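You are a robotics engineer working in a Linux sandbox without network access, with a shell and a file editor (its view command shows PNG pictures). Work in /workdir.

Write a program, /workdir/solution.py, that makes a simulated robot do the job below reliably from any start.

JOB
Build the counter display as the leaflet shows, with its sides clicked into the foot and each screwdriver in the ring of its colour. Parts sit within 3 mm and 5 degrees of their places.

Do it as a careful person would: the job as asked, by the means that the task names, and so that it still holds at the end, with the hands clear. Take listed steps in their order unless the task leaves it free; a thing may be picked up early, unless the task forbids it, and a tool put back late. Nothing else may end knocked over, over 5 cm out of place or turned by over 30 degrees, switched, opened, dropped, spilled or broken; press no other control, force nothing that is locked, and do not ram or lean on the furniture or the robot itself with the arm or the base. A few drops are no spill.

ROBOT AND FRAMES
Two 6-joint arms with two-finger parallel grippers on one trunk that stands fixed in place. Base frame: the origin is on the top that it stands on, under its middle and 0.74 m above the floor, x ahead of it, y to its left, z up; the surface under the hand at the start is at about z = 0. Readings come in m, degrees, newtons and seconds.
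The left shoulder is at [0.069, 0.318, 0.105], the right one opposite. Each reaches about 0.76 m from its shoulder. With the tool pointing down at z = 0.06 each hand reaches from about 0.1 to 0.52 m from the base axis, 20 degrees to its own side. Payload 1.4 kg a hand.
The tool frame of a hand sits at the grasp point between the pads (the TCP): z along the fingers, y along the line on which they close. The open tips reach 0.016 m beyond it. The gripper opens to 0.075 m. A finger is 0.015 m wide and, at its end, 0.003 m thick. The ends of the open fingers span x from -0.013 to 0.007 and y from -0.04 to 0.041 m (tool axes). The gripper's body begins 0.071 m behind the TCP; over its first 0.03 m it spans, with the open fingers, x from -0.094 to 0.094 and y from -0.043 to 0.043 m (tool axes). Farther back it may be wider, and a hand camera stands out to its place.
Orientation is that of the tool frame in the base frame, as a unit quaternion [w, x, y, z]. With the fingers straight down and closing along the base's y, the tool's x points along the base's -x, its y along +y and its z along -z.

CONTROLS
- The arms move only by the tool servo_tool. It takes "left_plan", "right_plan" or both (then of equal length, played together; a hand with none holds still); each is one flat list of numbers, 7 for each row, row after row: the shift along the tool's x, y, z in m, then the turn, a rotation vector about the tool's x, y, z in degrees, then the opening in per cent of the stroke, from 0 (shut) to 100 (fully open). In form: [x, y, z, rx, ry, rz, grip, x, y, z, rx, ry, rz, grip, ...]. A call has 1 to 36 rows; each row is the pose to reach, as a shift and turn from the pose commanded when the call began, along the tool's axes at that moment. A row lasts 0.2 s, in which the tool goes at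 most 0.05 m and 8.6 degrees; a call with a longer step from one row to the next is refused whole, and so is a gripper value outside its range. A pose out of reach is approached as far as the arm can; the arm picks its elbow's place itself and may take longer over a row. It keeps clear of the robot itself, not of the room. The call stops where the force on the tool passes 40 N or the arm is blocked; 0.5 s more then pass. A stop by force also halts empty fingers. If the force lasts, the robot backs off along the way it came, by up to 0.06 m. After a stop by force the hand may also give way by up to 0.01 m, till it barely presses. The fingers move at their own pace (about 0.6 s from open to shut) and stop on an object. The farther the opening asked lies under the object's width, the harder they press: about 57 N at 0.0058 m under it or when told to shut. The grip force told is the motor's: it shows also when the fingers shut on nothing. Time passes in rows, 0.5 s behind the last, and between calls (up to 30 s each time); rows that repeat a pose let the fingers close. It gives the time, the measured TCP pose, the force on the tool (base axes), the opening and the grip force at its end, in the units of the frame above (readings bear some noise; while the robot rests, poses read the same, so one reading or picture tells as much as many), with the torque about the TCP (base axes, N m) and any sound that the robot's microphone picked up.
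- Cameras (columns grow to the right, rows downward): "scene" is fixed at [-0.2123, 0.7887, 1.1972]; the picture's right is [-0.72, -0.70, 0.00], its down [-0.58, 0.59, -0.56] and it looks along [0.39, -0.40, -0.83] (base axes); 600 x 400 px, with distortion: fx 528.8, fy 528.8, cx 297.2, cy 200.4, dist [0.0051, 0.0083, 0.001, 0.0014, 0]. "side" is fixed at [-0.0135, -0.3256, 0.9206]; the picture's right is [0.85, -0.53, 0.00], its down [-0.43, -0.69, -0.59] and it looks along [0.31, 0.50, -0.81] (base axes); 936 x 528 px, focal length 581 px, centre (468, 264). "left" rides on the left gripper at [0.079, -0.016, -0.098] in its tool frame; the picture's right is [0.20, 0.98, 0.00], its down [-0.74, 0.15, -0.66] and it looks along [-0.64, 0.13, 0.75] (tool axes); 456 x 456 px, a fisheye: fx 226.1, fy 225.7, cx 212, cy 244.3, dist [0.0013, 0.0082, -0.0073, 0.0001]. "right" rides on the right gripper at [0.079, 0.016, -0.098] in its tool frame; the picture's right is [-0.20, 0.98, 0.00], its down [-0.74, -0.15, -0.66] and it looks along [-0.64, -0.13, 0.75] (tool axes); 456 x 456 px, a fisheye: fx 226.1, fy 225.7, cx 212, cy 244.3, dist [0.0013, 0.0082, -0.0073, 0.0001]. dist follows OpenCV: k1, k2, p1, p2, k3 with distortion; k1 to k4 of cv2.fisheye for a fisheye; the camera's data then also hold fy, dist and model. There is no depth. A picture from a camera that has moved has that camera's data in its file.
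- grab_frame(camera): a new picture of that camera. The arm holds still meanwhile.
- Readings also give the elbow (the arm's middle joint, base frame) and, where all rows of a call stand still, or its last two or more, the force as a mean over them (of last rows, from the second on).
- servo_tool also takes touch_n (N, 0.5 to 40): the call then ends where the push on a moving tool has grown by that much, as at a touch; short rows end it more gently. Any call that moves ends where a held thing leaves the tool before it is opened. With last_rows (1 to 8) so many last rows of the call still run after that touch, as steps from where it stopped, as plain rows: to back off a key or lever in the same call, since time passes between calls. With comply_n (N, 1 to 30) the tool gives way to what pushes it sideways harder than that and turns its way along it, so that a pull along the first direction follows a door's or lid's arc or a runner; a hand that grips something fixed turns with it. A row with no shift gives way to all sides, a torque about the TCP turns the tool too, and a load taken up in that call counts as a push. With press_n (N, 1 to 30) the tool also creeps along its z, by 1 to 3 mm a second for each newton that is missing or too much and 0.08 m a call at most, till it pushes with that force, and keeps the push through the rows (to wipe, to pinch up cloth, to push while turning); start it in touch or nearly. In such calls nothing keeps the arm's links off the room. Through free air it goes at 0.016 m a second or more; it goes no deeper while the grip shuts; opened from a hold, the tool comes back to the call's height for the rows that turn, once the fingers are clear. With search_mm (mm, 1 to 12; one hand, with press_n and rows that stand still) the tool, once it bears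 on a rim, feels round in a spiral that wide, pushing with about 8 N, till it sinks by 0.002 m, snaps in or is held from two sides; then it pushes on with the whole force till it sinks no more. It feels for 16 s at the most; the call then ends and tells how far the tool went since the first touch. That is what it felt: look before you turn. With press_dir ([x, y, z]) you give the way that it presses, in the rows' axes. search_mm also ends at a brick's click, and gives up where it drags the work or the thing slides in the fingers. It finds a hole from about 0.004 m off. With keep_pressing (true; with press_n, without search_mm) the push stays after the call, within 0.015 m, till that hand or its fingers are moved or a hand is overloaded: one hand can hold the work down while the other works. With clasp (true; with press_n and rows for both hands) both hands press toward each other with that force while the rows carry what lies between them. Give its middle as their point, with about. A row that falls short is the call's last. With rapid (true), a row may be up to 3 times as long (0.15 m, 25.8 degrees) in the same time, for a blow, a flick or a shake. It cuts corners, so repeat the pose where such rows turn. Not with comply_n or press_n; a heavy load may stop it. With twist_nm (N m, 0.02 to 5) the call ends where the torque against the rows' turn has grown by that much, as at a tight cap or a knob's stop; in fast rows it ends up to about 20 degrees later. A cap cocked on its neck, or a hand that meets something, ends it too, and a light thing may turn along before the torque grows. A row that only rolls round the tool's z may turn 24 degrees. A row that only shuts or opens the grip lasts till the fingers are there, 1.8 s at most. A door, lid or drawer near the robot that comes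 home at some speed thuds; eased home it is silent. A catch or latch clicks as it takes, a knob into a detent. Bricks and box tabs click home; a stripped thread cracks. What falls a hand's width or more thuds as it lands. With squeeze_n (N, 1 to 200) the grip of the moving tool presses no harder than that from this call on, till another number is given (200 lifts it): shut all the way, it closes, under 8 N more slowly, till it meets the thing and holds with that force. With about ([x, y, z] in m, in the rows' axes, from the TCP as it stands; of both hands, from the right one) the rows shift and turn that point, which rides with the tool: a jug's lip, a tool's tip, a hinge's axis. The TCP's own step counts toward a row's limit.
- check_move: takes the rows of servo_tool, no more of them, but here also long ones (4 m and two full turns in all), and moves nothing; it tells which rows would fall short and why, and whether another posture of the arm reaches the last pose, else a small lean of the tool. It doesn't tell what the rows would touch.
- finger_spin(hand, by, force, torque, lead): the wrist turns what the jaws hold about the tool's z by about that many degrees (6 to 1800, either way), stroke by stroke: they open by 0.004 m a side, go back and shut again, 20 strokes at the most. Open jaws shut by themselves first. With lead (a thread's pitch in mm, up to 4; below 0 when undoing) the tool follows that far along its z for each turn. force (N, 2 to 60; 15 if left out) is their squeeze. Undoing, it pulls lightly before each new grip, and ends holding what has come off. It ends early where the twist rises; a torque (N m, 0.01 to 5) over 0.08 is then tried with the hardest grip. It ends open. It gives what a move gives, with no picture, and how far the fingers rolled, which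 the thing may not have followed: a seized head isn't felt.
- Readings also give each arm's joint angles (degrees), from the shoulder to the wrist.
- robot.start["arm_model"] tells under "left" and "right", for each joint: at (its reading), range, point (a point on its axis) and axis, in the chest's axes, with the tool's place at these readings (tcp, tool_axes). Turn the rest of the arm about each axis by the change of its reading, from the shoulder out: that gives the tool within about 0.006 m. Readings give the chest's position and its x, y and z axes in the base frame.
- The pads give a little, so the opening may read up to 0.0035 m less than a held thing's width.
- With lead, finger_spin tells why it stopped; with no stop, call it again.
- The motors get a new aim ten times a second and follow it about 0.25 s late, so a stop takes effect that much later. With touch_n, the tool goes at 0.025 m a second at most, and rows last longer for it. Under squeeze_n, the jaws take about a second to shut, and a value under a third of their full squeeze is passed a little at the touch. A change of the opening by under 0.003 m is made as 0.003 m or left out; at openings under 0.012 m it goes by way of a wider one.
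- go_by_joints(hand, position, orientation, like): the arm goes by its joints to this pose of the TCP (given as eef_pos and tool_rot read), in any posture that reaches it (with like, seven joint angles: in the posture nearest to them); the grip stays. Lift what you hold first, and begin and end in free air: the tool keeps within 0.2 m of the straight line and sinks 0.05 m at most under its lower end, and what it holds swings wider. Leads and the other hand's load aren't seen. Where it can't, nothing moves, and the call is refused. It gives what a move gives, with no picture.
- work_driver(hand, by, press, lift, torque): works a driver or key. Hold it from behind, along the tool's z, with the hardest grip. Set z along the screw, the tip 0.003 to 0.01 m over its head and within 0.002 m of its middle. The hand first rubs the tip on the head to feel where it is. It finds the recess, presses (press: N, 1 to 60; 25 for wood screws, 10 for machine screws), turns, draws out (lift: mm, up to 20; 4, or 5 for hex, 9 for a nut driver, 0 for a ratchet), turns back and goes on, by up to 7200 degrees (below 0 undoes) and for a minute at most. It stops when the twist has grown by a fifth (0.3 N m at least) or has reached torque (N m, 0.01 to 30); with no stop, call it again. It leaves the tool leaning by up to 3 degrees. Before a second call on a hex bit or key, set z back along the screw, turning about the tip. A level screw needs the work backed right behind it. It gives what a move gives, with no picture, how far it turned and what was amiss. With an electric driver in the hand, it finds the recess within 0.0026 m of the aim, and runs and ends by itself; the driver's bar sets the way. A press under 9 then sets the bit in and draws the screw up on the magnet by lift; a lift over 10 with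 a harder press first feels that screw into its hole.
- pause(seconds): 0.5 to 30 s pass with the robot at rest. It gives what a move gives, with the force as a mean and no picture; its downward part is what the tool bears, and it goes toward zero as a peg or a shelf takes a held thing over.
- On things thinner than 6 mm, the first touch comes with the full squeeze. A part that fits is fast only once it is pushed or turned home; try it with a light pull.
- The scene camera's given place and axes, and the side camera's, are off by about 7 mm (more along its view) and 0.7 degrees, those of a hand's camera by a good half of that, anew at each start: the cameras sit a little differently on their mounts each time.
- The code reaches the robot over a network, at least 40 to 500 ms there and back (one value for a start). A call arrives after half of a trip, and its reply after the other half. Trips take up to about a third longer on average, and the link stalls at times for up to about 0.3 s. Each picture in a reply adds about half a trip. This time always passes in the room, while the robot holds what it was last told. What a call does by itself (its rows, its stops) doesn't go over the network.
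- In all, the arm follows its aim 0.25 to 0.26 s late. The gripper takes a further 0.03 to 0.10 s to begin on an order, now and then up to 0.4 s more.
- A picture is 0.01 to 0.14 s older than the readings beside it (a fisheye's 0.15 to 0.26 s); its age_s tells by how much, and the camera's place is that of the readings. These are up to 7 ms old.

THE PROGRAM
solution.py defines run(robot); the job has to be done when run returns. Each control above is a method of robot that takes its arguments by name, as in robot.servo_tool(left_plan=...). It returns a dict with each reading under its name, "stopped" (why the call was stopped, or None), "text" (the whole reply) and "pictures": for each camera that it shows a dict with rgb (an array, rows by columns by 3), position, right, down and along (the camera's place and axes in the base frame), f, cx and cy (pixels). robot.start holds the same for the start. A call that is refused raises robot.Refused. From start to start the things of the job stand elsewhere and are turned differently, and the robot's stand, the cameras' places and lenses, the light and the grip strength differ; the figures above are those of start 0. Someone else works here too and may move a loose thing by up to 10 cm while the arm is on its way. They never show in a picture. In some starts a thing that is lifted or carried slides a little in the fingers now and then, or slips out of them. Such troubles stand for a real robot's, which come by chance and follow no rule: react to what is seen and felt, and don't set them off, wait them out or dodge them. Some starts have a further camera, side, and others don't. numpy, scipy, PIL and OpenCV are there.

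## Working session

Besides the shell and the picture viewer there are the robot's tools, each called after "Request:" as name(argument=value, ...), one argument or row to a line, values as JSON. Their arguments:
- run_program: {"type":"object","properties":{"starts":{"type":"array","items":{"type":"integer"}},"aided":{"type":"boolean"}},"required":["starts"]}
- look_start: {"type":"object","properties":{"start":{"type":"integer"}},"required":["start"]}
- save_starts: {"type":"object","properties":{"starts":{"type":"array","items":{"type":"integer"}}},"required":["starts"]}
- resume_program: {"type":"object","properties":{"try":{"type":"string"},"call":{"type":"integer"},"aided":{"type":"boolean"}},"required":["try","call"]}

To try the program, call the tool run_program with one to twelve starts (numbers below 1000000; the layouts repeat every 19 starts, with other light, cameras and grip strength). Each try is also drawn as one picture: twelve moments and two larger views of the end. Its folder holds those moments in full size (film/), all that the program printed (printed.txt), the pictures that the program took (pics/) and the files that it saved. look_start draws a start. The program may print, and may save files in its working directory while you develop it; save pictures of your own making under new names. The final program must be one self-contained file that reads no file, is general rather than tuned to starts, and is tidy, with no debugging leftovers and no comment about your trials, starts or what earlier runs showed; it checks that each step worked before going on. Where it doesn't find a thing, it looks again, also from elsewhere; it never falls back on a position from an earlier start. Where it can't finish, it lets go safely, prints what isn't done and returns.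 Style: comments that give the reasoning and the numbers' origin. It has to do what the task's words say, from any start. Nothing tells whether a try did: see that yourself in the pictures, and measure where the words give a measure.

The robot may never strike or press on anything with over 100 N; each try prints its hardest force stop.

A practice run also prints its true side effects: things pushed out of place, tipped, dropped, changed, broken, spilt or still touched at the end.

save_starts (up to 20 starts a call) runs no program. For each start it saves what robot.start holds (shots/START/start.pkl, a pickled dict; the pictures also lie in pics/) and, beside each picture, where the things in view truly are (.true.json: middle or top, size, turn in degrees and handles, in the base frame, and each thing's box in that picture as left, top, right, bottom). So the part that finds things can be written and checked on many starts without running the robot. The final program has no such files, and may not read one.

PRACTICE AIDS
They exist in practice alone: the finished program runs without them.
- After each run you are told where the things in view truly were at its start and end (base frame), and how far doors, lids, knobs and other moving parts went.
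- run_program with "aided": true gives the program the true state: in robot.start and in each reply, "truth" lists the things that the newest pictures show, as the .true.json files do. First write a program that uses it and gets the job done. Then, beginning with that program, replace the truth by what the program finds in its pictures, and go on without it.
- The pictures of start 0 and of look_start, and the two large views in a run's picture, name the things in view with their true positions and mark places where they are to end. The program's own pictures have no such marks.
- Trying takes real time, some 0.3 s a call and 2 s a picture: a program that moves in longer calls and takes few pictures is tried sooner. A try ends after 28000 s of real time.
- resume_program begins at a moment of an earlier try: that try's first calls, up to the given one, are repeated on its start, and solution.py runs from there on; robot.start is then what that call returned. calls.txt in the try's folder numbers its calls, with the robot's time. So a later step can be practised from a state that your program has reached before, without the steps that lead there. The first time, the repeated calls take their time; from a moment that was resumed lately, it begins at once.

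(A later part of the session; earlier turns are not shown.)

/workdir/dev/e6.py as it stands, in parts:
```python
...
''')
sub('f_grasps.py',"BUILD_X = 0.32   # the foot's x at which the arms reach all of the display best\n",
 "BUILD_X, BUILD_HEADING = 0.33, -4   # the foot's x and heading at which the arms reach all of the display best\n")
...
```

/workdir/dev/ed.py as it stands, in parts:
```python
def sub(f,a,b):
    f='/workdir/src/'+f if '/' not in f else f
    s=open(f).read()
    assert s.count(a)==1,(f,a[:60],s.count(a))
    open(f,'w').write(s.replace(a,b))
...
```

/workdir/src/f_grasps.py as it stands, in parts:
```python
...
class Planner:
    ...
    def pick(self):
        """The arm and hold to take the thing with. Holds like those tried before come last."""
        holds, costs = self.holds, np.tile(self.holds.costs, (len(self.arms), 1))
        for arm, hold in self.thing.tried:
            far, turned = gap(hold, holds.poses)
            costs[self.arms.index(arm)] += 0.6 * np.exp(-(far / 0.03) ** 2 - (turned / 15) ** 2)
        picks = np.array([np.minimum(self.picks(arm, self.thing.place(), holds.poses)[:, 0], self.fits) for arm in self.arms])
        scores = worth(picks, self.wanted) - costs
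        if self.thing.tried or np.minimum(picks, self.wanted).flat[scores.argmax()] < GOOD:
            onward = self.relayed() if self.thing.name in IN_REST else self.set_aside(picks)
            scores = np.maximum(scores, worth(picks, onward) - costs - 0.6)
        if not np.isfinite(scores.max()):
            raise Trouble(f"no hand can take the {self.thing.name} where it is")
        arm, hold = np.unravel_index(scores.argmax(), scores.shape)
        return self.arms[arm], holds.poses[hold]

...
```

```bash
cd /workdir; cat src/h_job.py
```

```text
# ---------------------------------------------------------------------------------------------
# The job
# ---------------------------------------------------------------------------------------------

WEIGHT = 1.2   # N, about each part's; so much is handed to its seat before the fingers open


class Seat:
    """Where a part goes. `goals` are its equally good final poses in the base part's axes, `points`
    those of its points that enter the openings, `entry` the height over the goal at which they meet
    the rims, `play` the clearance there in x and y (m), and `loose` how far off it may come to rest
    once it is in. It is let go `drop` over the goal, leaning by `lean`; the hand may brush `ignore`."""

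    def __init__(self, part, base, goals, points, entry, play, loose, drop=0.0, lean=0, ignore=()):
        self.part, self.base, self.goals = part, base, np.reshape(goals, (-1, 4, 4))
        self.points, self.entry, self.play, self.loose = np.array(points, float), entry, np.array(play), loose
        self.drop, self.lean, self.ignore, self.goal = drop, turn(1, lean), ignore, self.goals[0]
        self.rise = entry + 0.015 - drop   # from so far over its release the part comes straight down
        self.arm = self.hold = None        # the hand that let it go, and how that held it
        self.misses, self.done = 0, False

    def releases(self):
        return self.base.place() @ up(self.drop) @ self.goals @ self.lean

    def offsets(self):
        """How far the entering points are off their final places, in the base part's axes."""
        return carry(inverse(self.base.place()) @ self.part.place(), self.points) - carry(self.goal, self.points)

    def astray(self):
        """Whether the part is too far off: the job allows 3 mm, less what a picture may be wrong by."""
        return np.abs(self.offsets()).max() > 0.0022

    def tool(self, height, spot=(0, 0)):
        """The hand's pose that holds the part this high over its goal."""
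        return self.base.place() @ shift(*spot, height) @ self.goal @ self.lean @ inverse(self.part.pose)


ENDS = [(0, -SIDE_Y * MM, 0), (0, SIDE_Y * MM, 0)]


def side_seat(side, base, goal):
    return Seat(side, base, goal, [(0, 0, -TAB_DEPTH * MM)], TAB_DEPTH * MM, (0.0025, 0.0005), spread(1, 1))


def rest_seat(panel, rest):
    """A panel's own slot in the rest."""
    if panel.name != "sign":
        return side_seat(panel, rest, IN_REST[panel.name])
    goal = IN_REST["sign"]
    return Seat(panel, rest, goal @ turn(2, np.array([0, 180])), ENDS, REST_TOP * MM - goal[2, 3], (0.003, 0.001), spread(2, 2))


def seats(things):
    """The leaflet's steps 2 to 7, in its order."""
    foot = things["foot"]
    out = [side_seat(things[name], foot, shift(0, y * MM, FOOT_TOP * MM))
           for name, y in (("first side", SIDE_Y), ("second side", -SIDE_Y))]
    # For the rear finger to clear the upper rail, the lower one leans forward. At 8 degrees its
    # slots take up to 9 mm of the tenons; it is let go at 6 and slides down the rest by itself.
    out += [Seat(things[name], foot, shift(x * MM, 0, (FOOT_TOP + z) * MM), ENDS, TENON_HEIGHT * MM,
                 (0.0015, 0.0005), spread((0.4, 0.4, 4), (1.5, 1, 0.1)), *way)
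            for (name, (x, z)), way in zip(STEPS.items(), [(), (0.01, -8, [things["three-hole rail"]])])]
    out.append(Seat(things["sign"], foot, shift(FORK_X * MM, 0, (FOOT_TOP + FORK_BOTTOM) * MM) @ turn(2, np.array([0, 180])),
                    ENDS, (POST_TOP - FORK_BOTTOM) * MM, (0.0015, 0.01), spread((0.3, 4, 0.3), (0.1, 1, 0.1))))
    for name, colour in DRIVERS.items():
        rail, shaft = next(rail for rail in RINGS if colour in RINGS[rail]), things[name].shape.shaft
        goals = shift(0, RINGS[rail][colour] * MM, RAIL_TOP * MM) @ turn(2, np.arange(0, 360, 10))
        out.append(Seat(things[name], things[rail], goals, [(0, 0, -shaft)], shaft, (0.002, 0.002), spread(1, (2, 2, 8))))
    return out


class Builder(Handler):
    def __init__(self, robot):
        super().__init__(robot)
        self.seats = seats(self.things)
        self.friction = 4.0   # N, a first guess for sliding the foot

    def face_front(self):
        """Finds the foot's front: pale lettering runs 60 mm either way from the middle of that face."""
        foot = self.things["foot"]
        y, z = grid(np.arange(-115, 116, 5.0), [10, 13, 16])
        face, middle, ends = np.c_[np.full(len(y), -66.0), y, z] * MM, np.abs(y) < 55, np.abs(y) > 75
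        flips = (0, 180)
        for arm, k in self.viewpoints(*((carry(pose, face[::8]), -pose[:3, 0]) for pose in foot.place() @ turn(2, flips))):
            picture = self.watch(arm, foot)[0]
            eye, points = arm.camera.place(), carry(foot.place() @ turn(2, flips[k]), face)
            pixels = picture.pixels(carry(inverse(eye), points))
            seen = picture.within(pixels) & ~hidden(eye[:3, 3], points, join(self.world.boxes(), self.world.arm_boxes()))
            green = sample(picture.rgb, pixels[None])[0, :, 1]   # purple has little of it
            if min((seen & middle).sum(), (seen & ends).sum()) > 12:
                paler = green[seen & middle].mean() / np.median(green[seen & ends])
                foot.turn_over(turn(2, flips[k] + 180 * (paler < 1.3)))
                return
        raise Trouble("the foot's front can't be seen")

    def slide(self, way):
        """Pinches the foot and slides it along a way, as far as one hold serves and the foot follows."""
        foot, holds, arms = self.things["foot"], foot_holds(), list(self.arms.values())
        tools = (way @ holds.poses[:, None]).reshape(-1, 4, 4)
        ratings = np.array([Space(self.world, arm, holds.opening, ignore=[foot], others=False).rate(
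            tools, tools @ shift(z=-holds.back)).reshape(-1, len(way)) for arm in arms])
        counts = np.logical_and.accumulate(ratings > GOOD, -1).sum(-1)
        k, j = np.unravel_index((counts - 20 * holds.costs + ratings.mean(-1) - 99 * (counts < 3)).argmax(), counts.shape)
        arm, hold = arms[k], holds.poses[j]
        if counts[k, j] < 3:
            raise Trouble("no hand can slide the foot")
        self.park(self.other(arm))
        if not self.reach(arm, foot, hold, holds):
            return
        self.grip(arm, 0)
        for poses in np.array_split(way[1:counts[k, j]], counts[k, j] // 3):
            if abs(arm.width - holds.width) > 0.005:
                break
            foot.attach(arm)
            try:
                for pose in poses:
                    self.drag(arm, pose, hold)
                self.bear(arm, arm.place())
            finally:
                arm.loosen(2 * SLOP)   # what is left of the pull bends the arm
                foot.loosen(spread(2, 3), hold)
                foot.settle(*foot.shape.stances[0])
            self.examine(arm, foot, spread((4, 4, 0), (0, 0, 5)), hold)
            moved, turned = gap(foot.place(), poses[-1])
            if moved > 0.025 or turned > 15:
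                break
        self.grip(arm, holds.opening)
        self.move(arm, arm.place() @ shift(z=-holds.back - 0.03), 0.005, pace=0.008)
        self.watch(arm, foot)

    def drag(self, arm, pose, hold):
        """One step of a slide. Friction would bend the arm by 30 mm, so it is added to the aim: it
        acts against the step as if at 75 mm, the mean radius of the foot's underside. How strong it
        is, is learnt from how far the foot falls short."""
        def way_left():
            level = arm.place() @ inverse(hold)
            x, y = carry(inverse(pose), level[:3, 3])[:2]
            return -np.array([x, y, 0.075 * np.radians(heading((inverse(pose) @ level)[:3, 0]))])

        for _ in range(3):
            x, y, spin = direction = unit(way_left())
            self.exert(arm, pose @ hold, self.friction * np.array([x, y, 0, 0, 0, 0.075 * spin]) @ adjoint(inverse(pose)), 0.006)
            self.friction = np.clip(self.friction + 120 * way_left() @ direction, 1, 14)
            if np.linalg.norm(way_left()) < 0.006:
                break

    def outlook(self, remaining):
        """How well the arms reach the hardest of these seats, as the foot now lies."""
        before, ratings = self.world.save(), []
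        for seat in remaining:
            ratings.append(Planner(self.world, seat.part, seat.releases(), seat.rise, seat.ignore).wanted.max())
            seat.part.reset(seat.base, seat.goal, seat.loose)
        self.world.restore(before)
        return min(ratings)

    def set_foot(self):
        """Step 1. The arms can only build with the front roughly toward them and at a fair
        distance, so a foot that lies otherwise is slid there."""
        foot = self.things["foot"]
        for _ in range(10):
            if foot.lost is not None:
                self.search(foot)
            if abs(heading(foot.place()[:3, 0])) < 25 and self.outlook(self.seats) > 0.3:
                return
            self.put_down()
            way, asides = turning_way(self.world)
            if asides:
                thing, spots = asides.popitem()
                holds = holds_for(thing)
                self.lay_down(thing, spots[self.obtain(thing, lambda: spots, holds.lift)], holds)
            else:
                self.slide(way)
        raise Trouble("the foot would not slide to where the arms can build")

    def post(self, seat):
        """Sends the free hand to where its camera shows the held part and its openings, across the pads."""
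        arm, helper = seat.part.parent, self.other(seat.part.parent)
        rims = carry(seat.base.place() @ up(seat.entry + MM) @ seat.goal, seat.points)
        points = np.vstack([carry(seat.part.place(), seat.part.shape.skin(0.1)), np.tile(rims, (6, 1))])
        across = arm.place()[:3, 1]
        facing = unit(across * np.sign(across @ (helper.base[:3, 3] - rims[0])) + [0, 0, 0.5])
        later = [arm.solve(seat.tool(seat.drop) @ shift(z=-back))[0] for back in (0, 0.06)]
        score, joints = plan_view(self.world, helper, points, facing, [None, *later])
        if score > 0:
            self.travel(helper, joints)

    def sight_in(self, seat):
        """Measures the held part against its base with both hands' cameras."""
        arm, root, planned = seat.part.parent, seat.base.root(), seat.base.place()
        root.loosen(spread((0.5, 0.5, 0), (0, 0, 0.2)))
        if max(borne_out(sights, root) for sights in self.inspect(arm, self.other(arm))) < 0.5:
            root.lose()
            raise Trouble(f"the {root.name} is not where it was")
        moved, turned = gap(planned, seat.base.place())
        if moved > 0.012 or turned > 5:
            raise Trouble(f"the {root.name} has been moved")

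    def engage(self, seat, depth=0.007):
        """Gets the part into its openings. The arm rests less exactly than their play, so it pecks:
        each miss rules out the place where it came down. Gives the place that let it in."""
        arm, above = seat.part.parent, seat.entry + 0.005
        spots = np.stack(grid(*[np.linspace(-0.004, 0.004, 33)] * 2), -1)
        odds = 1 / (1 + (spots ** 2).sum(1) / 0.0012 ** 2) ** 2
        hits = 1 / (1 + (((spots[:, None] - spots) / (seat.play + 0.0003)) ** 4).sum(-1))
        for _ in range(14):
            spot = spots[(hits @ odds).argmax()]
            self.move(arm, seat.tool(above, spot), 0.002, pace=0.006)
            self.sight_in(seat)
            self.move(arm, seat.tool(above, spot), 0.001)
            where = seat.offsets().mean(0)[:2]
            for force in (0,) if seat.drop else (0, 4):   # just inside, friction may hold it
                self.bear(arm, seat.tool(seat.entry - depth, spot), force, pace=0.002)
                if seat.offsets()[:, 2].mean() > seat.entry - 0.2 * depth:
                    break
                arm.loosen(SLOP)   # a rim may bend the arm, which the readings don't tell
                self.sight_in(seat)
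                if seat.offsets()[:, 2].max() < seat.entry - 0.4 * depth:
                    return seat.offsets().mean(0)[:2] * (seat.play < 0.005)
            odds *= 1 - 0.7 * hits[np.linalg.norm(spots - where, axis=1).argmin()]
            self.bear(arm, seat.tool(above, spot))
        raise Trouble(f"the {seat.part.name} does not go in")

    def sink(self, seat, spot):
        """Lowers a part that is in its openings, in stages, so that a jam is felt before it builds up force."""
        arm = seat.part.parent
        for height in [*np.arange(seat.entry - 0.018, 0.008, -0.028), seat.drop]:
            self.bear(arm, seat.tool(height, spot), WEIGHT * (height == 0), pace=0.005)
            if seat.offsets()[:, 2].min() > height + 0.008:
                self.bear(arm, seat.tool(seat.entry + 0.008, spot))
                raise Trouble(f"the {seat.part.name} jams")

    def click(self, seat, spot):
        """Pushes a side home, harder and harder till its catch is heard."""
        arm = seat.part.parent
        for force in range(5, 35, 5):
            self.bear(arm, seat.tool(0, spot), force)
            if "snap" in self.sounds or "click" in self.sounds:
                self.bear(arm, seat.tool(0, spot))
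                return
        self.bear(arm, seat.tool(seat.entry + 0.008, spot))
        raise Trouble(f"the {seat.part.name} did not click")

    def centre(self, seat, spot):
        """The sign has no stop along its forks, so it is set down anew till it is seen in the middle."""
        arm = seat.part.parent
        for _ in range(6):
            self.sight_in(seat)
            if abs(seat.offsets()[:, 1].mean()) < 0.0008:
                return
            self.move(arm, seat.tool(0.008, spot), 0.001, pace=0.005)
            self.bear(arm, seat.tool(0, spot), WEIGHT)

    def release(self, seat):
        """Lets the part go and draws the fingers off it."""
        part, arm = seat.part, seat.part.parent
        seat.arm, seat.hold, rear = arm, inverse(part.pose), part.place() @ shift(0.02, 0, 0.006)
        self.grip(arm, arm.width + (0.005 if seat.drop else 0.014))
        part.reset(seat.base, seat.goal, seat.loose)
        if seat.drop:   # more lean, about the rear finger's tip, frees it from between the rails
            self.bear(arm, rear @ shift(0.001) @ turn(1, -5) @ inverse(rear) @ arm.place())
        self.move(arm, arm.place() @ shift(z=-holds_for(part).back), 0.005, pace=0.008)

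    def press(self, seat, force):
        """A rail that tips as it is let go wedges on its tenons. The shut fingers, turned as they
        held it, push on its highest part: the edge, beyond the 20 mm tenons, levers it free."""
        slope = (inverse(seat.base.place() @ seat.goal) @ seat.part.place())[2, :2]
        x, y = np.clip(slope * [1, 4], [-0.015, -0.06], [0.015, 0.06])
        tips = shift(*-seat.hold[:3, 3]) @ seat.hold @ shift(z=-TIP_REACH)

        def tool(height):
            return seat.base.place() @ seat.goal @ shift(x, y, height + RAIL_TOP * MM) @ seat.lean @ tips

        self.move(seat.arm, tool(0.035))
        self.grip(seat.arm, 0)
        self.move(seat.arm, tool(0.02), 0.001, pace=0.006)
        self.bear(seat.arm, tool(0), force)
        self.bear(seat.arm, tool(0.035))
        self.grip(seat.arm, 0.04)

    def confirm(self, seat):
        """Looks at a part that has been let go: with the other hand, which has the better view,
        then with the one that held it, then from elsewhere."""
        part, front = seat.part, unit(seat.base.place()[:3, :3] @ [-1, 0, 1])
        part.reset(seat.base, seat.goal, seat.loose)
        elsewhere = (arm for arm, _ in self.viewpoints((carry(part.place(), part.shape.skin(0.1)), front)))
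        for arm in itertools.chain([self.other(seat.arm), seat.arm], elsewhere):
            if borne_out(self.examine(arm, part, spread((3, 3, 7), 3)), part) > 0.45:
                return
        seat.done = False
        part.lose(fallen=True)
        raise Trouble(f"the {part.name} is not in its place")

    def hover(self, seat, height):
        """Brings the part over its place. A long move ends up to 20 mm off, so it ends higher if it can."""
        arm, heights = seat.part.parent, height + np.array([0.025, 0.012, 0])
        joints, room = arm.solve(seat.tool(heights))
        free = (room > 3) & (self.space(arm).clearance(joints) > 0.008)
        self.go(arm, seat.tool(heights[np.r_[free[:-1], True].argmax()]))
        self.move(arm, seat.tool(height), 0.005)

    def insert(self, seat):
        """Fetches the part and lowers it into its openings. Gives the place that let it in."""
        seat.goal = seat.goals[self.obtain(seat.part, seat.releases, seat.rise, seat.ignore)]
        self.park(self.other(seat.part.parent))
        self.hover(seat, seat.entry + 0.018)
        self.post(seat)
        self.sight_in(seat)
        self.sounds = ""
        seat.misses += 1
        spot = self.engage(seat)
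        self.sink(seat, spot)
        seat.misses = 0
        return spot

    def install(self, seat):
        part = seat.part
        if seat.misses > 1 and part.name not in IN_REST:   # another hold may show it better
            seat.misses = 0
            self.put_down()
        if part.parent is not seat.base or (part.name == "sign" and seat.astray()):
            spot = self.insert(seat)
            if part.name == "sign":
                self.centre(seat, spot)
            elif part.name in IN_REST:
                self.click(seat, spot)
            self.release(seat)
        self.confirm(seat)
        for force in (6, 10, 14):
            if part.name in RINGS and seat.offsets()[:, 2].max() > 0.002:
                self.press(seat, force)
                self.confirm(seat)
        # A clicked side or a hanging driver can't be partly in place.
        if part.name in (*RINGS, "sign") and seat.astray():
            raise Trouble(f"the {part.name} sits {np.abs(seat.offsets()).max() / MM:.1f} mm off its place")
        if part.name not in DRIVERS:   # its fit holds it more exactly than a picture tells
            along = seat.offsets()[:, 1].mean() * (part.name == "sign")
            part.reset(seat.base, shift(y=along) @ seat.goal, spread(0.2, 0.1))
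        seat.done = True

    def put_down(self):
        """Empties the hands: a panel goes back into the rest, anything else onto a free spot."""
        for thing in filter(None, map(self.held, self.arms.values())):
            if thing.name in IN_REST:
                seat = rest_seat(thing, self.things["rest"])
                self.insert(seat)
                self.release(seat)
            else:
                self.lay_down(thing, Planner(self.world, thing, thing.place()[None], 0).spot(), holds_for(thing))

    def review(self):
        """Looks over the finished display, as a later step may have knocked a driver out."""
        foot = self.things["foot"]
        points = np.vstack([carry(part.place(), part.shape.skin(0.1)) for part in self.world.members(foot)])
        drivers = [seat for seat in self.seats if seat.part.name in DRIVERS]
        unseen = drivers
        for arm, _ in self.viewpoints((points[::4], unit(foot.place()[:3, :3] @ [-1, 0, 1]))):
            sights = self.watch(arm, foot)[1].values()
            unseen = [seat for seat in unseen if borne_out(sights, seat.part) < 0.45]
            if not unseen:
                break
        for seat in unseen:
            self.install(seat)

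    def insist(self, step, *arguments):
        """Does a step, and begins it anew from wherever things are if something goes wrong. Gives
        whether it was done."""
        for attempt in range(8):
            try:
                if attempt:
                    self.recover()
                step(*arguments)
                return True
            except (Trouble, ValueError) as trouble:   # a ValueError is a fit without a solution
                print(f"{step.__name__}: {trouble}")
        return False

    def withdraw(self):
        """Takes the hands away. What no place could be found for is lowered till it touches."""
        for arm in self.arms.values():
            thing = self.held(arm)
            if thing:
                with contextlib.suppress(Trouble):
                    self.play(arm, between(arm.aim, up(0.02 - arm.aim[2, 3]) @ arm.aim, np.linspace(0, 1, 26)), touch_n=4)
                self.grip(arm, STROKE)
                thing.attach(None)
                self.recover()
            self.park(arm)

    def build(self):
        steps = [(self.survey,), (self.face_front,), (self.set_foot,), *((self.install, seat) for seat in self.seats), (self.review,)]
        finished = all(self.insist(*step) for step in steps)
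        self.insist(self.put_down)
        self.insist(self.withdraw)
        if finished:
            print("The display is built.")
        else:
            print("Not done:", ", ".join(seat.part.name for seat in self.seats if not seat.done) or "the last look over it")


def run(robot):
    Builder(robot).build()
```

```bash
cd /workdir; sed -n 280,366p src/c_vision.py; cat dev/debug.py; cat dev/build.sh dev/x0.py; cat dev/lib.py
```

```text
        """The arm's true base and joint angles for read ones."""
        zero, sag, step = (self.errors + self.world.trial[self.span][6:]).reshape(3, 6)
        return self.base @ from_step(step), read_joints + np.degrees(zero + sag * weight_torques(read_joints))

    def links(self, read_joints):
        *links, tool = link_poses(*self.truth(read_joints))
        return [*links, tool @ super().place()]

    def place(self):
        return self.links(self.read_joints)[-1]

    def solve(self, tool):
        """The joint readings at which the tool truly has this pose, and their room to the limits."""
        true, room = solve_joints(self.truth(self.read_joints)[0], tool @ inverse(self.pose))
        read = true
        for _ in range(2):
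            read = read + true - self.truth(read)[1]
        return read, np.minimum(room, joint_room(read))

    def slope(self):
        base, joints = self.truth(self.read_joints)
        axes, out = joint_axes(base, joints), np.zeros((6, len(self.world.trial)))
        out[:, self.span] = np.c_[adjoint(self.place()), axes, axes * weight_torques(self.read_joints), adjoint(base)]
        return out

    def commit(self):
        super().commit()
        self.errors = self.errors + self.world.trial[self.span][6:]

    def boxes(self, joints=None):
        links = self.links(self.read_joints if joints is None else joints)
        return gather([(pose, boxes, 0) for pose, boxes in zip(links, arm_boxes(self.width))])


def camera_pose(data):
    out = shift(*data["position"])
    out[:3, :3] = Rotation.from_matrix(np.c_[data["right"], data["down"], data["along"]]).as_matrix()
    return out


def gather(items):
    """Poses and half sizes of all boxes, from (pose, boxes, shrink) triples."""
    return (np.concatenate([pose @ shift(*boxes[:, 0].T) for pose, boxes, _ in items]),
            np.concatenate([np.maximum(boxes[:, 1] - shrink, 1e-5) for _, boxes, shrink in items]))


def join(*boxes):
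    return tuple(np.concatenate(part) for part in zip(*boxes))


class Sight:
    """The edges of one thing that a picture should show, and how the picture bears them out."""

    def __init__(self, picture, thing, shape, eye, boxes):
        self.picture, self.thing = picture, thing
        relative = inverse(eye) @ thing.place()
        edges = shape.edges
        toward = unit(inverse(relative)[:3, 3] - edges[:, :3])
        first, second = (edges[:, 6:9] * toward).sum(1), (edges[:, 9:12] * toward).sum(1)
        kinds, rim = edges[:, 13].copy(), edges[:, 13] == RIM
        outline = rim & (first * second < 0)
        crease = rim & (np.minimum(first, second) > 0.15) & ((edges[:, 6:9] * edges[:, 9:12]).sum(1) < 0.3)
        kinds[outline] = OUTLINE
        keep = (kinds == OUTLINE) | crease | (~rim & (first > 0.2))
        # Round a hole the colour lies outside, so `away` always leads off the colour.
        away = edges[:, 9:12] + edges[:, 6:9] * rim[:, None] * np.where(outline, 1, -1)[:, None]
        local = carry(relative, edges[:, :3])
        pixels = picture.pixels(local)
        tangent = (picture.pixels(local + 1e-4 * edges[:, 3:6] @ relative[:3, :3].T) - pixels) / 1e-4
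        length = np.linalg.norm(tangent, axis=1)
        facing = keep.sum()
        keep &= picture.within(pixels, 5) & (local[:, 2] > 0.01) & (length > 1e-3)
        if boxes is not None and keep.any():
            keep[keep] = ~hidden(eye[:3, 3], carry(eye, local[keep]), boxes)
        normals = unit(tangent[:, ::-1] * [1, -1])
        side = picture.pixels(local + 1e-4 * away @ relative[:3, :3].T) - pixels
        self.normals = (normals * np.sign((normals * side).sum(1))[:, None])[keep]
        self.points, self.colours, self.kinds = edges[keep, :3], edges[keep, 12], kinds[keep]
        # Samples closer than about 4 pixels share their grain, so together they count as one.
        self.worth = np.minimum(length[keep] * 3.5 * MM / 4, 1)
        self.share, self.support = keep.sum() / max(facing, 1), 0.0

    def project(self, eye):
        """Pixels, and their shift along the normals for a step of the thing in base axes."""
        points = carry(self.thing.place(), self.points)
        local = carry(inverse(eye), points)
        pixels = self.picture.pixels(local)


# ---- development only ----
import pickle, time, sys
np.set_printoptions(precision=2, suppress=True, linewidth=200)
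import builtins
def print(*a, **k):
    t = ' '.join(map(str, a))
    with open('log.txt', 'a') as f: f.write(t + '\n')
    if not t.startswith((' ', 'checkpoint', 'INSTALL')): builtins.print(f'[{COUNT[0]}]', t[:170])
def mmdeg(T): return to_step(T) * [1e3, 1e3, 1e3, 57.3, 57.3, 57.3]
def draw(picture, sights, scale=2, gamma=.8):
    im = (255 * (picture.data['rgb'] / 255.) ** gamma).astype('uint8')[..., ::-1]
    im = cv2.resize(im, None, fx=scale, fy=scale, interpolation=cv2.INTER_CUBIC)
    eye = picture.camera.place()
    for s in sights:
        px, _ = s.project(eye)
        ok = (np.abs(((s.found - px) * s.normals).sum(1)) < 1.2) & (s.clear > .2)
        for p, o in zip(px, ok):
            q = ((p + .5) * scale - 1).round().astype(int)
            if 0 <= q[0] < im.shape[1] - 1 and 0 <= q[1] < im.shape[0] - 1: im[q[1]:q[1] + 2, q[0]:q[0] + 2] = (0, 255, 0) if o else (0, 0, 255)
    return im
def short(n): return n.replace('-hole rail', '').replace(' driver', '').replace(' side', '')
_look, _snap, _play = Worker.look, Worker.snap, Worker.play
COUNT = [0, 0]
def snap(self, name):
    COUNT[1] += 1
    return _snap(self, name)
def look(self, name, picture=None):
    picture = picture or self.snap(name)
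    before = picture.camera.place(); saved = self.world.save()
    out = _look(self, name, picture)
    COUNT[0] += 1
    print(f'  look {COUNT[0]} {name} c{COUNT[1]} t{LAST[0]["time"]:.0f}', mmdeg(inverse(before) @ picture.camera.place()).round(1),
          ' '.join(f'{short(t.name)}:{s.support:.2f}/{s.worth.sum():.0f}' for t, s in out[1].items()), flush=True)
    if SAVE:
        cv2.imwrite(f'look{COUNT[0]:03d}.jpg', draw(picture, out[1].values()), [cv2.IMWRITE_JPEG_QUALITY, 88])
        plain = ([{k: (('node', self.world.nodes.index(v)) if isinstance(v, Node) else v) for k, v in d.items() if k not in ('world', 'shape', 'tried')} for d in saved[0]], saved[1].astype('float32'))
        pickle.dump((name, picture.data, plain), open(f'look{COUNT[0]:03d}.pkl', 'wb'))
    return out
LAST = [{'time': 0}]
class Spy:
    def __init__(s, robot): s.robot, s.start, s.Refused = robot, robot.start, robot.Refused
    def grab_frame(s, **k): return s.robot.grab_frame(**k)
    def servo_tool(s, **k):
        COUNT[1] += 1
        r = LAST[0] = s.robot.servo_tool(**k); h = list(k)[0][:-5]
        if r['stopped'] or r.get('heard'): print('   call', COUNT[1], r['stopped'], r.get('heard'), 'F', r[h + '_force'], 'w', r[h + '_width'])
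        return r
_init = Worker.__init__
def init(self, robot):
    if hasattr(robot, 'Refused'): pickle.dump(dict(robot.start), open('start.pkl', 'wb'))
    _init(self, Spy(robot) if hasattr(robot, 'Refused') else robot)
Worker.__init__ = init
def force(arm): return np.array(LAST[0][arm.name + '_force'])
_find = World.find
def find(self, picture, thing, low, high, mark=0):
    out = _find(self, picture, thing, low, high, mark)
    if out > mark: print('     found', short(thing.name), round(out, 2), (thing.place()[:3, 3] * 1e3).round())
    return out
World.find = find
Worker.look, Worker.snap = look, snap
SAVE = True
def show(self):
    for t in self.things.values():
        if t.pose is None: print('  ', t.name, 'MISSING'); continue
        p = t.place(); J = adjoint(inverse(p)) @ t.slope(); sd = np.sqrt(np.diag(J @ self.world.cover @ J.T)) * [1e3, 1e3, 1e3, 57, 57, 57]
        print('  ', short(t.name), (p[:3, 3] * 1e3).round(0), round(float(heading(-p[:3, 2] if t.name in DRIVERS else p[:3, 0]))), sd.round(1))
    for a in self.arms.values(): print('  ', a.name, np.degrees(a.errors[:12]), a.errors[12:] * [1e3, 1e3, 1e3, 57, 57, 57])
def checkpoint(self, name):
    saved = self.world.save()
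    plain = ([{k: (('node', self.world.nodes.index(v)) if isinstance(v, Node) else v) for k, v in d.items() if k not in ('world', 'shape', 'tried')} for d in saved[0]], saved[1])
    pickle.dump((plain, self.grips, self.world.breadth), open(name + '.ck', 'wb')); print('checkpoint', name, 'call', COUNT[1], 'time', LAST[0]['time'])
def revive(world, plain):
    world.restore(([{k: (world.nodes[v[1]] if isinstance(v, tuple) and v[0] == 'node' else v) for k, v in d.items()} for d in plain[0]], plain[1].astype(float)))
def resume(cls, robot, run, name):
    import glob
    d = sorted(glob.glob(f'/workdir/runs/{run}*'), key=len)[0]
    class R: pass
    r = R(); r.start = pickle.load(open(f'{d}/start.pkl', 'rb'))
    self = cls(r); self.robot = Spy(robot); pickle.dump(r.start, open('start.pkl', 'wb'))
    plain, self.grips, self.world.breadth = pickle.load(open(f'{d}/{name}.ck', 'rb')); revive(self.world, plain)
    return self
def wrapm(cls, name, before=None, after=None):
    old = getattr(cls, name)
    def new(self, *a, **k):
        if before: before(self, *a)
        out = old(self, *a, **k)
        if after: after(self, out, *a)
        return out
    setattr(cls, name, new)
def holdtext(h): return f'at {(h[:3,3]*1e3).round(0)} z {h[:3,2]} x {h[:3,0]}'
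wrapm(Planner, 'pick', None, lambda s, o: print(' PICK', s.thing.name, o[0].name, holdtext(o[1])))
wrapm(Planner, 'meeting', None, lambda s, o, *a: print(' MEET', o[0].round(), holdtext(o[1])))
wrapm(Handler, 'lay_down', lambda s, t, sp, h: print(' LAY', t.name, sp[:3, 3]))
wrapm(Handler, 'search', lambda s, t: print(' SEARCH', t.name))
def _cl(s, o, arm, t, hold): s.hold0 = hold; print('   clamp w', arm.width, mmdeg(t.pose @ hold).round(1))
wrapm(Handler, 'clamp', None, _cl)
wrapm(Handler, 'inspect', None, lambda s, o, arm, *a: print('     in hand w', arm.width, mmdeg(s.held(arm).pose @ getattr(s, 'hold0', inverse(s.held(arm).pose))).round(1)))
wrapm(World, 'refit', None, lambda s, o, p, t, *a: print('     refit', t.name, round(o, 2)))
SEAT = [None]
def seattext(): return str((SEAT[0].offsets() * 1e3).ravel().round(1)) + ' rot ' + str(mmdeg(inverse(SEAT[0].goal) @ inverse(SEAT[0].base.place()) @ SEAT[0].part.place())[3:].round(1))
wrapm(Builder, 'insert', lambda s, seat: SEAT.__setitem__(0, seat))
def _in(s, seat): SEAT[0] = seat; print('INSTALL', seat.part.name, 't', LAST[0]['time'], 'call', COUNT[1])
def _done(s, o, seat): print(' DONE', seat.part.name, seattext()); checkpoint(s, short(seat.part.name))
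wrapm(Builder, 'install', _in, _done)
wrapm(Worker, 'bear', None, lambda s, o, arm, tool, *f: SEAT[0] and SEAT[0].part.pose is not None and print('     bear', f, seattext(), 'F', force(arm)))
wrapm(Builder, 'face_front', None, lambda s, o: (show(s), checkpoint(s, 'front')))
wrapm(Builder, 'post', None, lambda s, o, seat: checkpoint(s, short(seat.part.name) + '_above'))
wrapm(Builder, 'sight_in', None, lambda s, o, seat: print('     seen', seattext()))
wrapm(Builder, 'confirm', None, lambda s, o, seat, *a: print('     confirm', seattext()))
wrapm(Builder, 'press', lambda s, *a: print(' PRESS', a[1]))
wrapm(Builder, 'review', lambda s: print(' REVIEW'))
wrapm(Builder, 'release', lambda s, seat: checkpoint(s, short(seat.part.name) + '_in'))
wrapm(World, 'find_near', None, lambda s, o, p, t, *a: o and t.name == 'foot' and print(' FOOT MOVED'))
wrapm(Builder, 'slide', lambda s, way: print(' SLIDE', [(*(p[:2,3]*1e3).round().tolist(), round(heading(p[:3,0]))) for p in way[[0,3,-4,-1]]]), lambda s, o, way: print(' SLID', s.things['foot'].place()[:2,3]*1e3, heading(s.things['foot'].place()[:3,0])))
wrapm(Handler, 'examine', None, lambda s, o, arm, t, *a: t.name == 'foot' and print('     foot', t.place()[:2,3]*1e3, heading(t.place()[:3,0]).round(1), 'w', arm.width, 'hand', mmdeg(inverse(t.place() @ a[1]) @ arm.place()).round(1), 'F', force(arm)))
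wrapm(Builder, 'drag', None, lambda s, o, arm, pose, hold: print('     drag', mmdeg(inverse(pose) @ arm.place() @ inverse(hold)).round(1), round(s.friction, 1), force(arm)))
wrapm(Builder, 'outlook', None, lambda s, o, *a: print(' OUTLOOK', round(o, 2)))
wrapm(Builder, 'set_foot', None, lambda s, o: checkpoint(s, 'foot'))
#!/bin/bash
# usage: build.sh [main.py]  -> solution.py with debug hooks; no argument: final
cd /workdir
python3 - "$@" <<'P'
import glob,sys
s='\n\n'.join(open(f).read() for f in sorted(glob.glob('src/*.py')))
if len(sys.argv)>1: s+=open('dev/debug.py').read()+'\n'+open(sys.argv[1]).read()
exec(compile(s,'solution.py','exec'),{});open('solution.py','w').write(s)
P

import time,glob,pickle,json,sys,os
src=''.join(open(f).read()+'\n\n' for f in sorted(glob.glob('/workdir/src/*.py')))
open('/tmp/sol_all.py','w').write(src)
exec(compile(src,'/tmp/sol_all.py','exec'))
np.set_printoptions(precision=2,suppress=True,linewidth=170)
def start(s): return pickle.load(open(f'/workdir/shots/{s}/start.pkl','rb'))
def truth(s):
    out=[]
    for k in (s,(s+19)%38):
        for f in sorted(glob.glob(f'/workdir/shots/{k}/pics/*.true.json')):
            if k!=s and False: continue
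            for t in json.load(open(f))['things']:
                if not any(o['name']==t['name'] and np.abs(np.subtract(o['centre'],t['centre'])).max()<.02 for o in out): out.append(t)
        break
    return out
def true_poses(tr):
    P={};sides=[]
    for t in tr:
        n=t['name'];c=np.array(t['centre']);y=t['yaw']
        if n=='display foot': P['foot']=shift(c[0],c[1],0)@turn(2,y+90)
        elif n.endswith('rail'): P[n]=shift(c[0],c[1],c[2]-.007)@turn(2,y+90)
        elif n=='slotted panel rest': P['rest']=shift(c[0],c[1],0)@turn(2,y+90)
        elif n=='display sign': P['sign']=shift(c[0],c[1],c[2]-.055)@turn(2,y+90)
        elif n=='stepped display side': sides.append(shift(c[0],c[1],c[2]-.076)@turn(2,y+90))
        elif n.endswith('screwdriver') and n.split()[0]+' driver' in DRIVERS and t['size'][2] in (.096,.2):
            st='stubby' in n
            # tip heading = yaw-90
            P[n.split()[0]+' driver']=shift(c[0],c[1],.0125)@turn(2,y-90)@turn(1,-90)@shift(z=-.008 if st else 0)
    sides.sort(key=lambda p:-p[1,3])
    for n,p in zip(('first side','second side'),sides): P[n]=p
    return P
def draw(picture,sights,scale=2,gamma=.8):
    im=(255*(picture.data['rgb']/255.)**gamma).astype('uint8')[...,::-1]
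    im=cv2.resize(im,None,fx=scale,fy=scale,interpolation=cv2.INTER_CUBIC)
    eye=picture.camera.place()
    for s in sights:
        px,_=s.project(eye)
        ok=np.ones(len(px),bool)
        if hasattr(s,'found'): ok=(np.abs(((s.found-px)*s.normals).sum(1))<1.2)&(s.clear>.2)
        for p,o in zip(px,ok):
            q=((p+.5)*scale-.5).round().astype(int)
            if 0<=q[0]<im.shape[1] and 0<=q[1]<im.shape[0]: im[q[1],q[0]]=(0,255,0) if o else (0,0,255); 
            if scale>=2 and 0<=q[0]<im.shape[1]-1 and 0<=q[1]<im.shape[0]-1: im[q[1]:q[1]+2,q[0]:q[0]+2]=im[q[1],q[0]]
    return im
def tile(ims,cols,out):
    h=max(i.shape[0] for i in ims);w=max(i.shape[1] for i in ims)
    o=[np.pad(i,((0,h-i.shape[0]),(0,w-i.shape[1]),(0,0))) for i in ims]
    while len(o)%cols:o.append(o[0]*0)
    cv2.imwrite(out,np.vstack([np.hstack(o[i:i+cols]) for i in range(0,len(o),cols)]))
def truth(s):
    out=[]
    for k in (s%19,s%19+19):
        for f in sorted(glob.glob(f'/workdir/shots/{k}/pics/*.true.json')):
            for t in json.load(open(f))['things']:
                if not any(o['name']==t['name'] and np.abs(np.subtract(o['centre'],t['centre'])).max()<.03 for o in out): out.append(t)
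    return out
def revive(world, plain):
    world.restore(([{k: (world.nodes[v[1]] if isinstance(v, tuple) and v[0] == 'node' else v) for k, v in d.items()} for d in plain[0]], plain[1].astype(float)))
def mmdeg(T): return to_step(T) * [1e3, 1e3, 1e3, 57.3, 57.3, 57.3]
class Fake:
    def __init__(s,st): s.start=st
def rundir(run): return sorted(glob.glob('/workdir/runs/'+run+'*'),key=len)[0]
def load_look(run,k,w=None):
    d=rundir(run);s0=int(d.split('start')[1].split('_')[0])%38
    w=w or Builder(Fake(pickle.load(open(d+'/start.pkl','rb')) if os.path.exists(d+'/start.pkl') else start(s0)))
    name,data,plain=pickle.load(open(f'{d}/look{k:03d}.pkl','rb'));revive(w.world,plain)
    pic=Picture(w.world.cameras[name],data);pic.balance(pic.camera.place())
    return w,name,pic
def _follow(self, read):
    self.read = read; self.read_joints = solve_joints(self.base, read)[0]; self.aim = read
Arm.follow = _follow
def load_ck(run,name):
    d=rundir(run);w=Builder(Fake(pickle.load(open(d+'/start.pkl','rb'))))
    plain,w.grips,w.world.breadth=pickle.load(open(f'{d}/{name}.ck','rb'));revive(w.world,plain)
    return w
```

```bash
cd /workdir; grep -H "left the tool\|not in the hand\|not where\|been moved\|FOOT MOVED\|missed" runs/0{17,18,19,2,3}*/log.txt 2>/dev/null | grep -v "^.*   call" | cut -c1-170; ls runs | wc -l
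```

```text
runs/018_start18/log.txt:Trying again, as the right arm was stopped: stopped in row 18 (right hand): the held thing left the tool; the commanded pose is now the measured 
runs/020_start0/log.txt:FOOT MOVED
runs/020_start1/log.txt:FOOT MOVED
runs/020_start9/log.txt:FOOT MOVED
runs/023_start1/log.txt:FOOT MOVED
runs/023_start18/log.txt:FOOT MOVED
runs/023_start18/log.txt:FOOT MOVED
runs/023_start18/log.txt:FOOT MOVED
runs/023_start18/log.txt:FOOT MOVED
runs/023_start18/log.txt:FOOT MOVED
runs/023_start18/log.txt:FOOT MOVED
runs/023_start18/log.txt:FOOT MOVED
runs/023_start18/log.txt:FOOT MOVED
runs/023_start18/log.txt:FOOT MOVED
runs/023_start18/log.txt:FOOT MOVED
runs/023_start18/log.txt:FOOT MOVED
runs/023_start18/log.txt:FOOT MOVED
runs/023_start18/log.txt:FOOT MOVED
runs/023_start18/log.txt:FOOT MOVED
runs/023_start18/log.txt:FOOT MOVED
runs/023_start18/log.txt:FOOT MOVED
runs/023_start18/log.txt:FOOT MOVED
runs/023_start18/log.txt:FOOT MOVED
runs/023_start2/log.txt:FOOT MOVED
runs/024_start10/log.txt: FOOT MOVED
runs/024_start18/log.txt: FOOT MOVED
runs/024_start18/log.txt:Trying again, as the yellow driver is not where it was.
runs/024_start18/log.txt:Trying again, as the yellow driver is not where it was.
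runs/024_start18/log.txt:Trying again, as the yellow driver is not where it was.
runs/024_start18/log.txt:Trying again, as the yellow driver is not where it was.
runs/024_start18/log.txt:Trying again, as the yellow driver is not where it was.
runs/024_start18/log.txt:Stopped, as the yellow driver is not where it was.
runs/024_start5/log.txt: FOOT MOVED
runs/024_start6/log.txt: FOOT MOVED
runs/024_start8/log.txt: FOOT MOVED
runs/028_start11/log.txt: FOOT MOVED
runs/028_start23/log.txt: FOOT MOVED
runs/028_start24/log.txt: FOOT MOVED
runs/028_start27/log.txt: FOOT MOVED
runs/028_start31/log.txt: FOOT MOVED
runs/029_start23/log.txt: FOOT MOVED
runs/029_start23/log.txt:new: the left arm was stopped: stopped in row 9 (left hand): the held thing left the tool; the commanded pose is now the measured one
runs/030_start11/log.txt: FOOT MOVED
runs/030_start11/log.txt:new: the left arm was stopped: stopped in row 5 (left hand): the held thing left the tool; the commanded pose is now the measured one
runs/030_start13/log.txt: FOOT MOVED
runs/030_start13/log.txt:new: the left arm was stopped: stopped in row 6 (left hand): the held thing left the tool; the commanded pose is now the measured one
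runs/030_start15/log.txt: FOOT MOVED
runs/030_start21/log.txt: FOOT MOVED
runs/030_start27/log.txt: FOOT MOVED
runs/030_start27/log.txt: FOOT MOVED
runs/030_start31/log.txt:new: the left arm was stopped: stopped in row 6 (left hand): the held thing left the tool; the commanded pose is now the measured one
runs/030_start37/log.txt: FOOT MOVED
runs/030_start37/log.txt: FOOT MOVED
runs/030_start37/log.txt: FOOT MOVED
63
```

```bash
cd /workdir; ls runs; cat dev/t23.py; cat dev/ed.py
```

```text
002_start12
003_start12
004_start0
005_start14
007_start0
007_start12
008_start11
008_start12
008_start18
008_start2
009_start11
009_start18
010_start0
011_start0
012_start0
013_start0
014_start0
015_start0
016_start0
017_start3
018_start0
018_start1
018_start18
018_start9
019_start0
019_start1
019_start9
020_start0
020_start1
020_start9
021_start9
022_start18
023_start1
023_start18
023_start2
024_start10
024_start18
024_start2
024_start4
024_start5
024_start6
024_start7
024_start8
025_start5
026_start5
027_start18
028_start11
028_start13
028_start21
028_start23
028_start24
028_start27
028_start31
028_start37
029_start23
030_start11
030_start13
030_start15
030_start21
030_start24
030_start27
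030_start31
030_start37
from t9 import *
class Sim(Builder):
    """moves without a robot: checks routes and views"""
    def travel(s,arm,joints):
        t0=time.time();way=s.space(arm).route(arm.read_joints,joints);s.tr=max(s.tr,time.time()-t0)
        arm.follow(link_poses(arm.base,joints)[-1]);arm.aim=arm.read
    def jump(s,arm,tool): arm.follow(link_poses(arm.base,s.posture(arm,tool))[-1])
    def take(s,thing,planner):
        arm,hold=planner.pick();s.park(s.other(arm));arm.width=planner.holds.opening
        s.go(arm,thing.place()@hold@shift(z=-planner.holds.back));s.jump(arm,up(planner.holds.lift)@thing.place()@hold)
        thing.reset(arm,inverse(hold),spread(.1,.1));arm.width=planner.holds.width;s.out+=arm.name[0]+('~' if thing.name in DRIVERS and abs(hold[0,1])>.1 else '')
    def hand_over(s,thing,planner):
        g=thing.parent;t=s.other(g);q,hold=planner.meeting(g,t);s.park(t);s.travel(g,q);t.width=.032
        s.go(t,thing.place()@hold@shift(z=-.06));s.jump(t,thing.place()@hold);thing.reset(t,inverse(hold),spread(.1,.1));t.width=.005;g.width=.032
        s.jump(g,g.place()@shift(z=-.08));s.park(g);s.out+='>'+t.name[0]
    def lay_down(s,thing,spot,holds):
        arm=thing.parent;tool=spot@inverse(thing.pose);s.go(arm,up(holds.lift)@tool);thing.reset(None,spot,spread(.1,.1));arm.width=holds.opening;s.jump(arm,tool@shift(z=-holds.back));s.out+='_'
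    def install(s,seat):
        part,holds,rise=seat.part,holds_for(seat.part),seat.entry+.015;s.out+=' '+part.name[:3]+':'
        upper=[s.things['three-hole rail']] if seat.drop else []
        try:
            G=seat.base.place()@up(seat.drop)@seat.goals@seat.lean
            seat.goal=seat.goals[s.obtain(part,lambda:G,rise-seat.drop,upper)];arm=part.parent;h=s.other(arm)
            s.out+='%.1f'%Planner(s.world,part,G,rise-seat.drop,upper).places(arm,inverse(part.pose)[None]).max()
            s.park(h);s.go(arm,seat.tool(rise+.005));s.post(seat)
            eye=h.camera.place()[:3,3];rim=carry(seat.base.place()@up(seat.entry)@seat.goal,seat.points).mean(0);d=eye-rim
            s.out+='(%d,a%d,e%d)'%(np.linalg.norm(d)*100,np.degrees(np.arccos(abs(unit(d*[1,1,0])@unit(arm.place()[:3,1]*[1,1,0])))),np.degrees(np.arcsin(unit(d)[2])))
            s.jump(arm,seat.tool(seat.drop)@shift(z=-holds.back));arm.width+=.014
        except Trouble as e:
            s.out+='FAIL(%s)'%e
            for k,a in s.arms.items(): a.follow(link_poses(a.base,PARK[k])[-1])
        part.reset(seat.base,seat.goal,spread(.1,.1))
def sim(s,jitter=0):
    w=truth_world(s);w.__class__=Sim;w.out='';w.tr=0;t0=time.time()
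    for seat in seats(w.things): w.install(seat)
    print(s,w.out,'route %.0fs all %.0fs'%(w.tr,time.time()-t0),flush=True)
if __name__=='__main__':
    for s in map(int,sys.argv[1:]): sim(s)
def sub(f,a,b):
    f='/workdir/src/'+f if '/' not in f else f
    s=open(f).read()
    assert s.count(a)==1,(f,a[:60],s.count(a))
    open(f,'w').write(s.replace(a,b))
def cut(f,a,b,new):
    """replace from the start of a up to the start of b (None: the end)"""
    f='/workdir/src/'+f if '/' not in f else f
    s=open(f).read()
    assert s.count(a)==1,(f,a[:60],s.count(a))
    i=s.index(a);j=len(s) if b is None else s.index(b,i+1)
    open(f,'w').write(s[:i]+new+s[j:])
```

```bash
cd /workdir; grep -B12 "left the tool" runs/018_start18/log.txt | grep -v "^  look" | cut -c1-160; for r in 029_start23 030_start11 030_start13 030_start31; do echo == $r; grep -v "^  look\|bear\|checkpoint\|seen" runs/$r/log.txt | grep -B5 -A8 "^new: .*left the tool" | cut -c1-140; done
```

```text
   call 93 stopped in row 2 (right hand): the force on the tool passed its limit at 42 N (the readings are from after the stop); the commanded pose is now the m
Trying again, as the right arm was stopped: stopped in row 2 (right hand): the force on the tool passed its limit at 42 N (the readings are from after the stop)
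 PICK foot right at [   0. -122.   25.] z [-0.17  0.   -0.98] x [-0.98  0.    0.17]
   clamp w 0.0152 [-0.6  0.   0.3  0.  -0.   0. ]
     refit foot 0.74
     in hand w 0.018 [-1.7  1.1  4.6  2.6  3.3  0.5]
 LAY foot [ 0.33 -0.06  0.  ]
   call 114 stopped in row 18 (right hand): the held thing left the tool; the commanded pose is now the measured one None F [-1.2, -0.3, 0.4] w 0.0
Trying again, as the right arm was stopped: stopped in row 18 (right hand): the held thing left the tool; the commanded pose is now the measured one.
== 029_start23
INSTALL green driver t 1015.9 call 453
 PICK green driver left at [ 6.  0. 32.] z [-0.98  0.   -0.17] x [ 0.17 -0.   -0.98]
   clamp w 0.0277 [ 0.4  0.  -0.4  0.  -0.1 -0. ]
     in hand w 0.0277 [ 1.4  0.1 -1.2 -0.1  1.5 -0.2]
   call 470 stopped in row 9 (left hand): the held thing left the tool; the commanded pose is now the measured one None F [-1.0, 0.3, -0.1] 
new: the left arm was stopped: stopped in row 9 (left hand): the held thing left the tool; the commanded pose is now the measured one
INSTALL green driver t 1063.7 call 473
 SEARCH green driver
     found green 1.53 [248. 509.  12.]
new: no hand can take the green driver where it is
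new: out of the left arm's reach
new: out of the left arm's reach
new: out of the left arm's reach
new: out of the left arm's reach
== 030_start11
INSTALL three-hole rail t 245.3 call 106
 PICK three-hole rail left at [ 0. 15. 20.] z [ 0.   -0.5  -0.87] x [-0.    0.87 -0.5 ]
   clamp w 0.0395 [-0.3  0.  -0.9  0.  -0.2 -0. ]
     in hand w 0.0395 [ 0.2 -0.  -1.7 -0.2 -0.2  0.2]
   call 124 stopped in row 5 (left hand): the held thing left the tool; the commanded pose is now the measured one None F [0.7, -0.4, 0.8] w
new: the left arm was stopped: stopped in row 5 (left hand): the held thing left the tool; the commanded pose is now the measured one
INSTALL three-hole rail t 277.3 call 125
 SEARCH three-hole rail
     found three 1.07 [478. -18.  -0.]
     found three 1.67 [476. -19.   0.]
 PICK three-hole rail left at [ 0. 60. 20.] z [ 0.   -0.34 -0.94] x [-0.    0.94 -0.34]
     found three 1.71 [481. -84.   0.]
 PICK three-hole rail left at [ 0. 15. 20.] z [ 0.   -0.64 -0.77] x [-0.    0.77 -0.64]
   clamp w 0.0395 [-1.1  0.  -2.2  0.  -0.3 -0. ]
== 030_start13
INSTALL yellow driver t 530.2 call 244
 PICK yellow driver left at [ 7.  0. 59.] z [-0.89  0.   -0.45] x [-0.45  0.    0.89]
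     found yellow 1.69 [373. 441.  13.]
   clamp w 0.0278 [-1.   0.  -0.7  0.  -0.3  0. ]
   call 258 stopped in row 6 (left hand): the held thing left the tool; the commanded pose is now the measured one None F [-0.6, -0.4, -2.2]
new: the left arm was stopped: stopped in row 6 (left hand): the held thing left the tool; the commanded pose is now the measured one
INSTALL yellow driver t 565.8 call 260
 SEARCH yellow driver
     found yellow 1.72 [376. 446.  12.]
 PICK yellow driver left at [ 5.  0. 55.] z [-1.  0. -0.] x [-0.  0.  1.]
   clamp w 0.0278 [-0.3  0.  -0.3  0.   0.   0. ]
     in hand w 0.0278 [-0.9  0.2  0.1  0.  -0.3  0.1]
 LAY yellow driver [0.32 0.44 0.01]
     in hand w 0.0278 [-0.9  0.2  0.   0.1 -0.8  0.1]
== 030_start31
 PICK red driver left at [ 7.  0. 58.] z [-0.94  0.   -0.34] x [-0.34  0.    0.94]
     found red 1.74 [373. 535.  13.]
     found red 1.66 [373. 535.  13.]
   clamp w 0.0278 [-0.3  0.  -1.7  0.  -0.1  0. ]
   call 339 stopped in row 6 (left hand): the held thing left the tool; the commanded pose is now the measured one None F [-0.4, 0.1, -0.7] 
new: the left arm was stopped: stopped in row 6 (left hand): the held thing left the tool; the commanded pose is now the measured one
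INSTALL red driver t 785.0 call 340
 SEARCH red driver
     found red 1.36 [373. 532.  13.]
 PICK red driver left at [ 5.  0. 55.] z [-1.  0. -0.] x [-0.  0.  1.]
   clamp w 0.0278 [-0.1  0.  -1.1  0.  -0.1  0. ]
     in hand w 0.0278 [ 0.2  0.2 -1.5  0.1  0.2 -0. ]
 LAY red driver [0.4  0.57 0.01]
     in hand w 0.0278 [ 0.3  0.2 -1.6  0.1  0.3 -0. ]
```

```bash
cd /workdir/dev; python3 - <<'P'
from ed import *
sub('f_grasps.py','costs[self.arms.index(arm)] += 0.6 * np.exp','costs[self.arms.index(arm)] += 0.3 * np.exp')
P
cd ..; dev/build.sh dev/x0.py && echo built
```

```text
built
```

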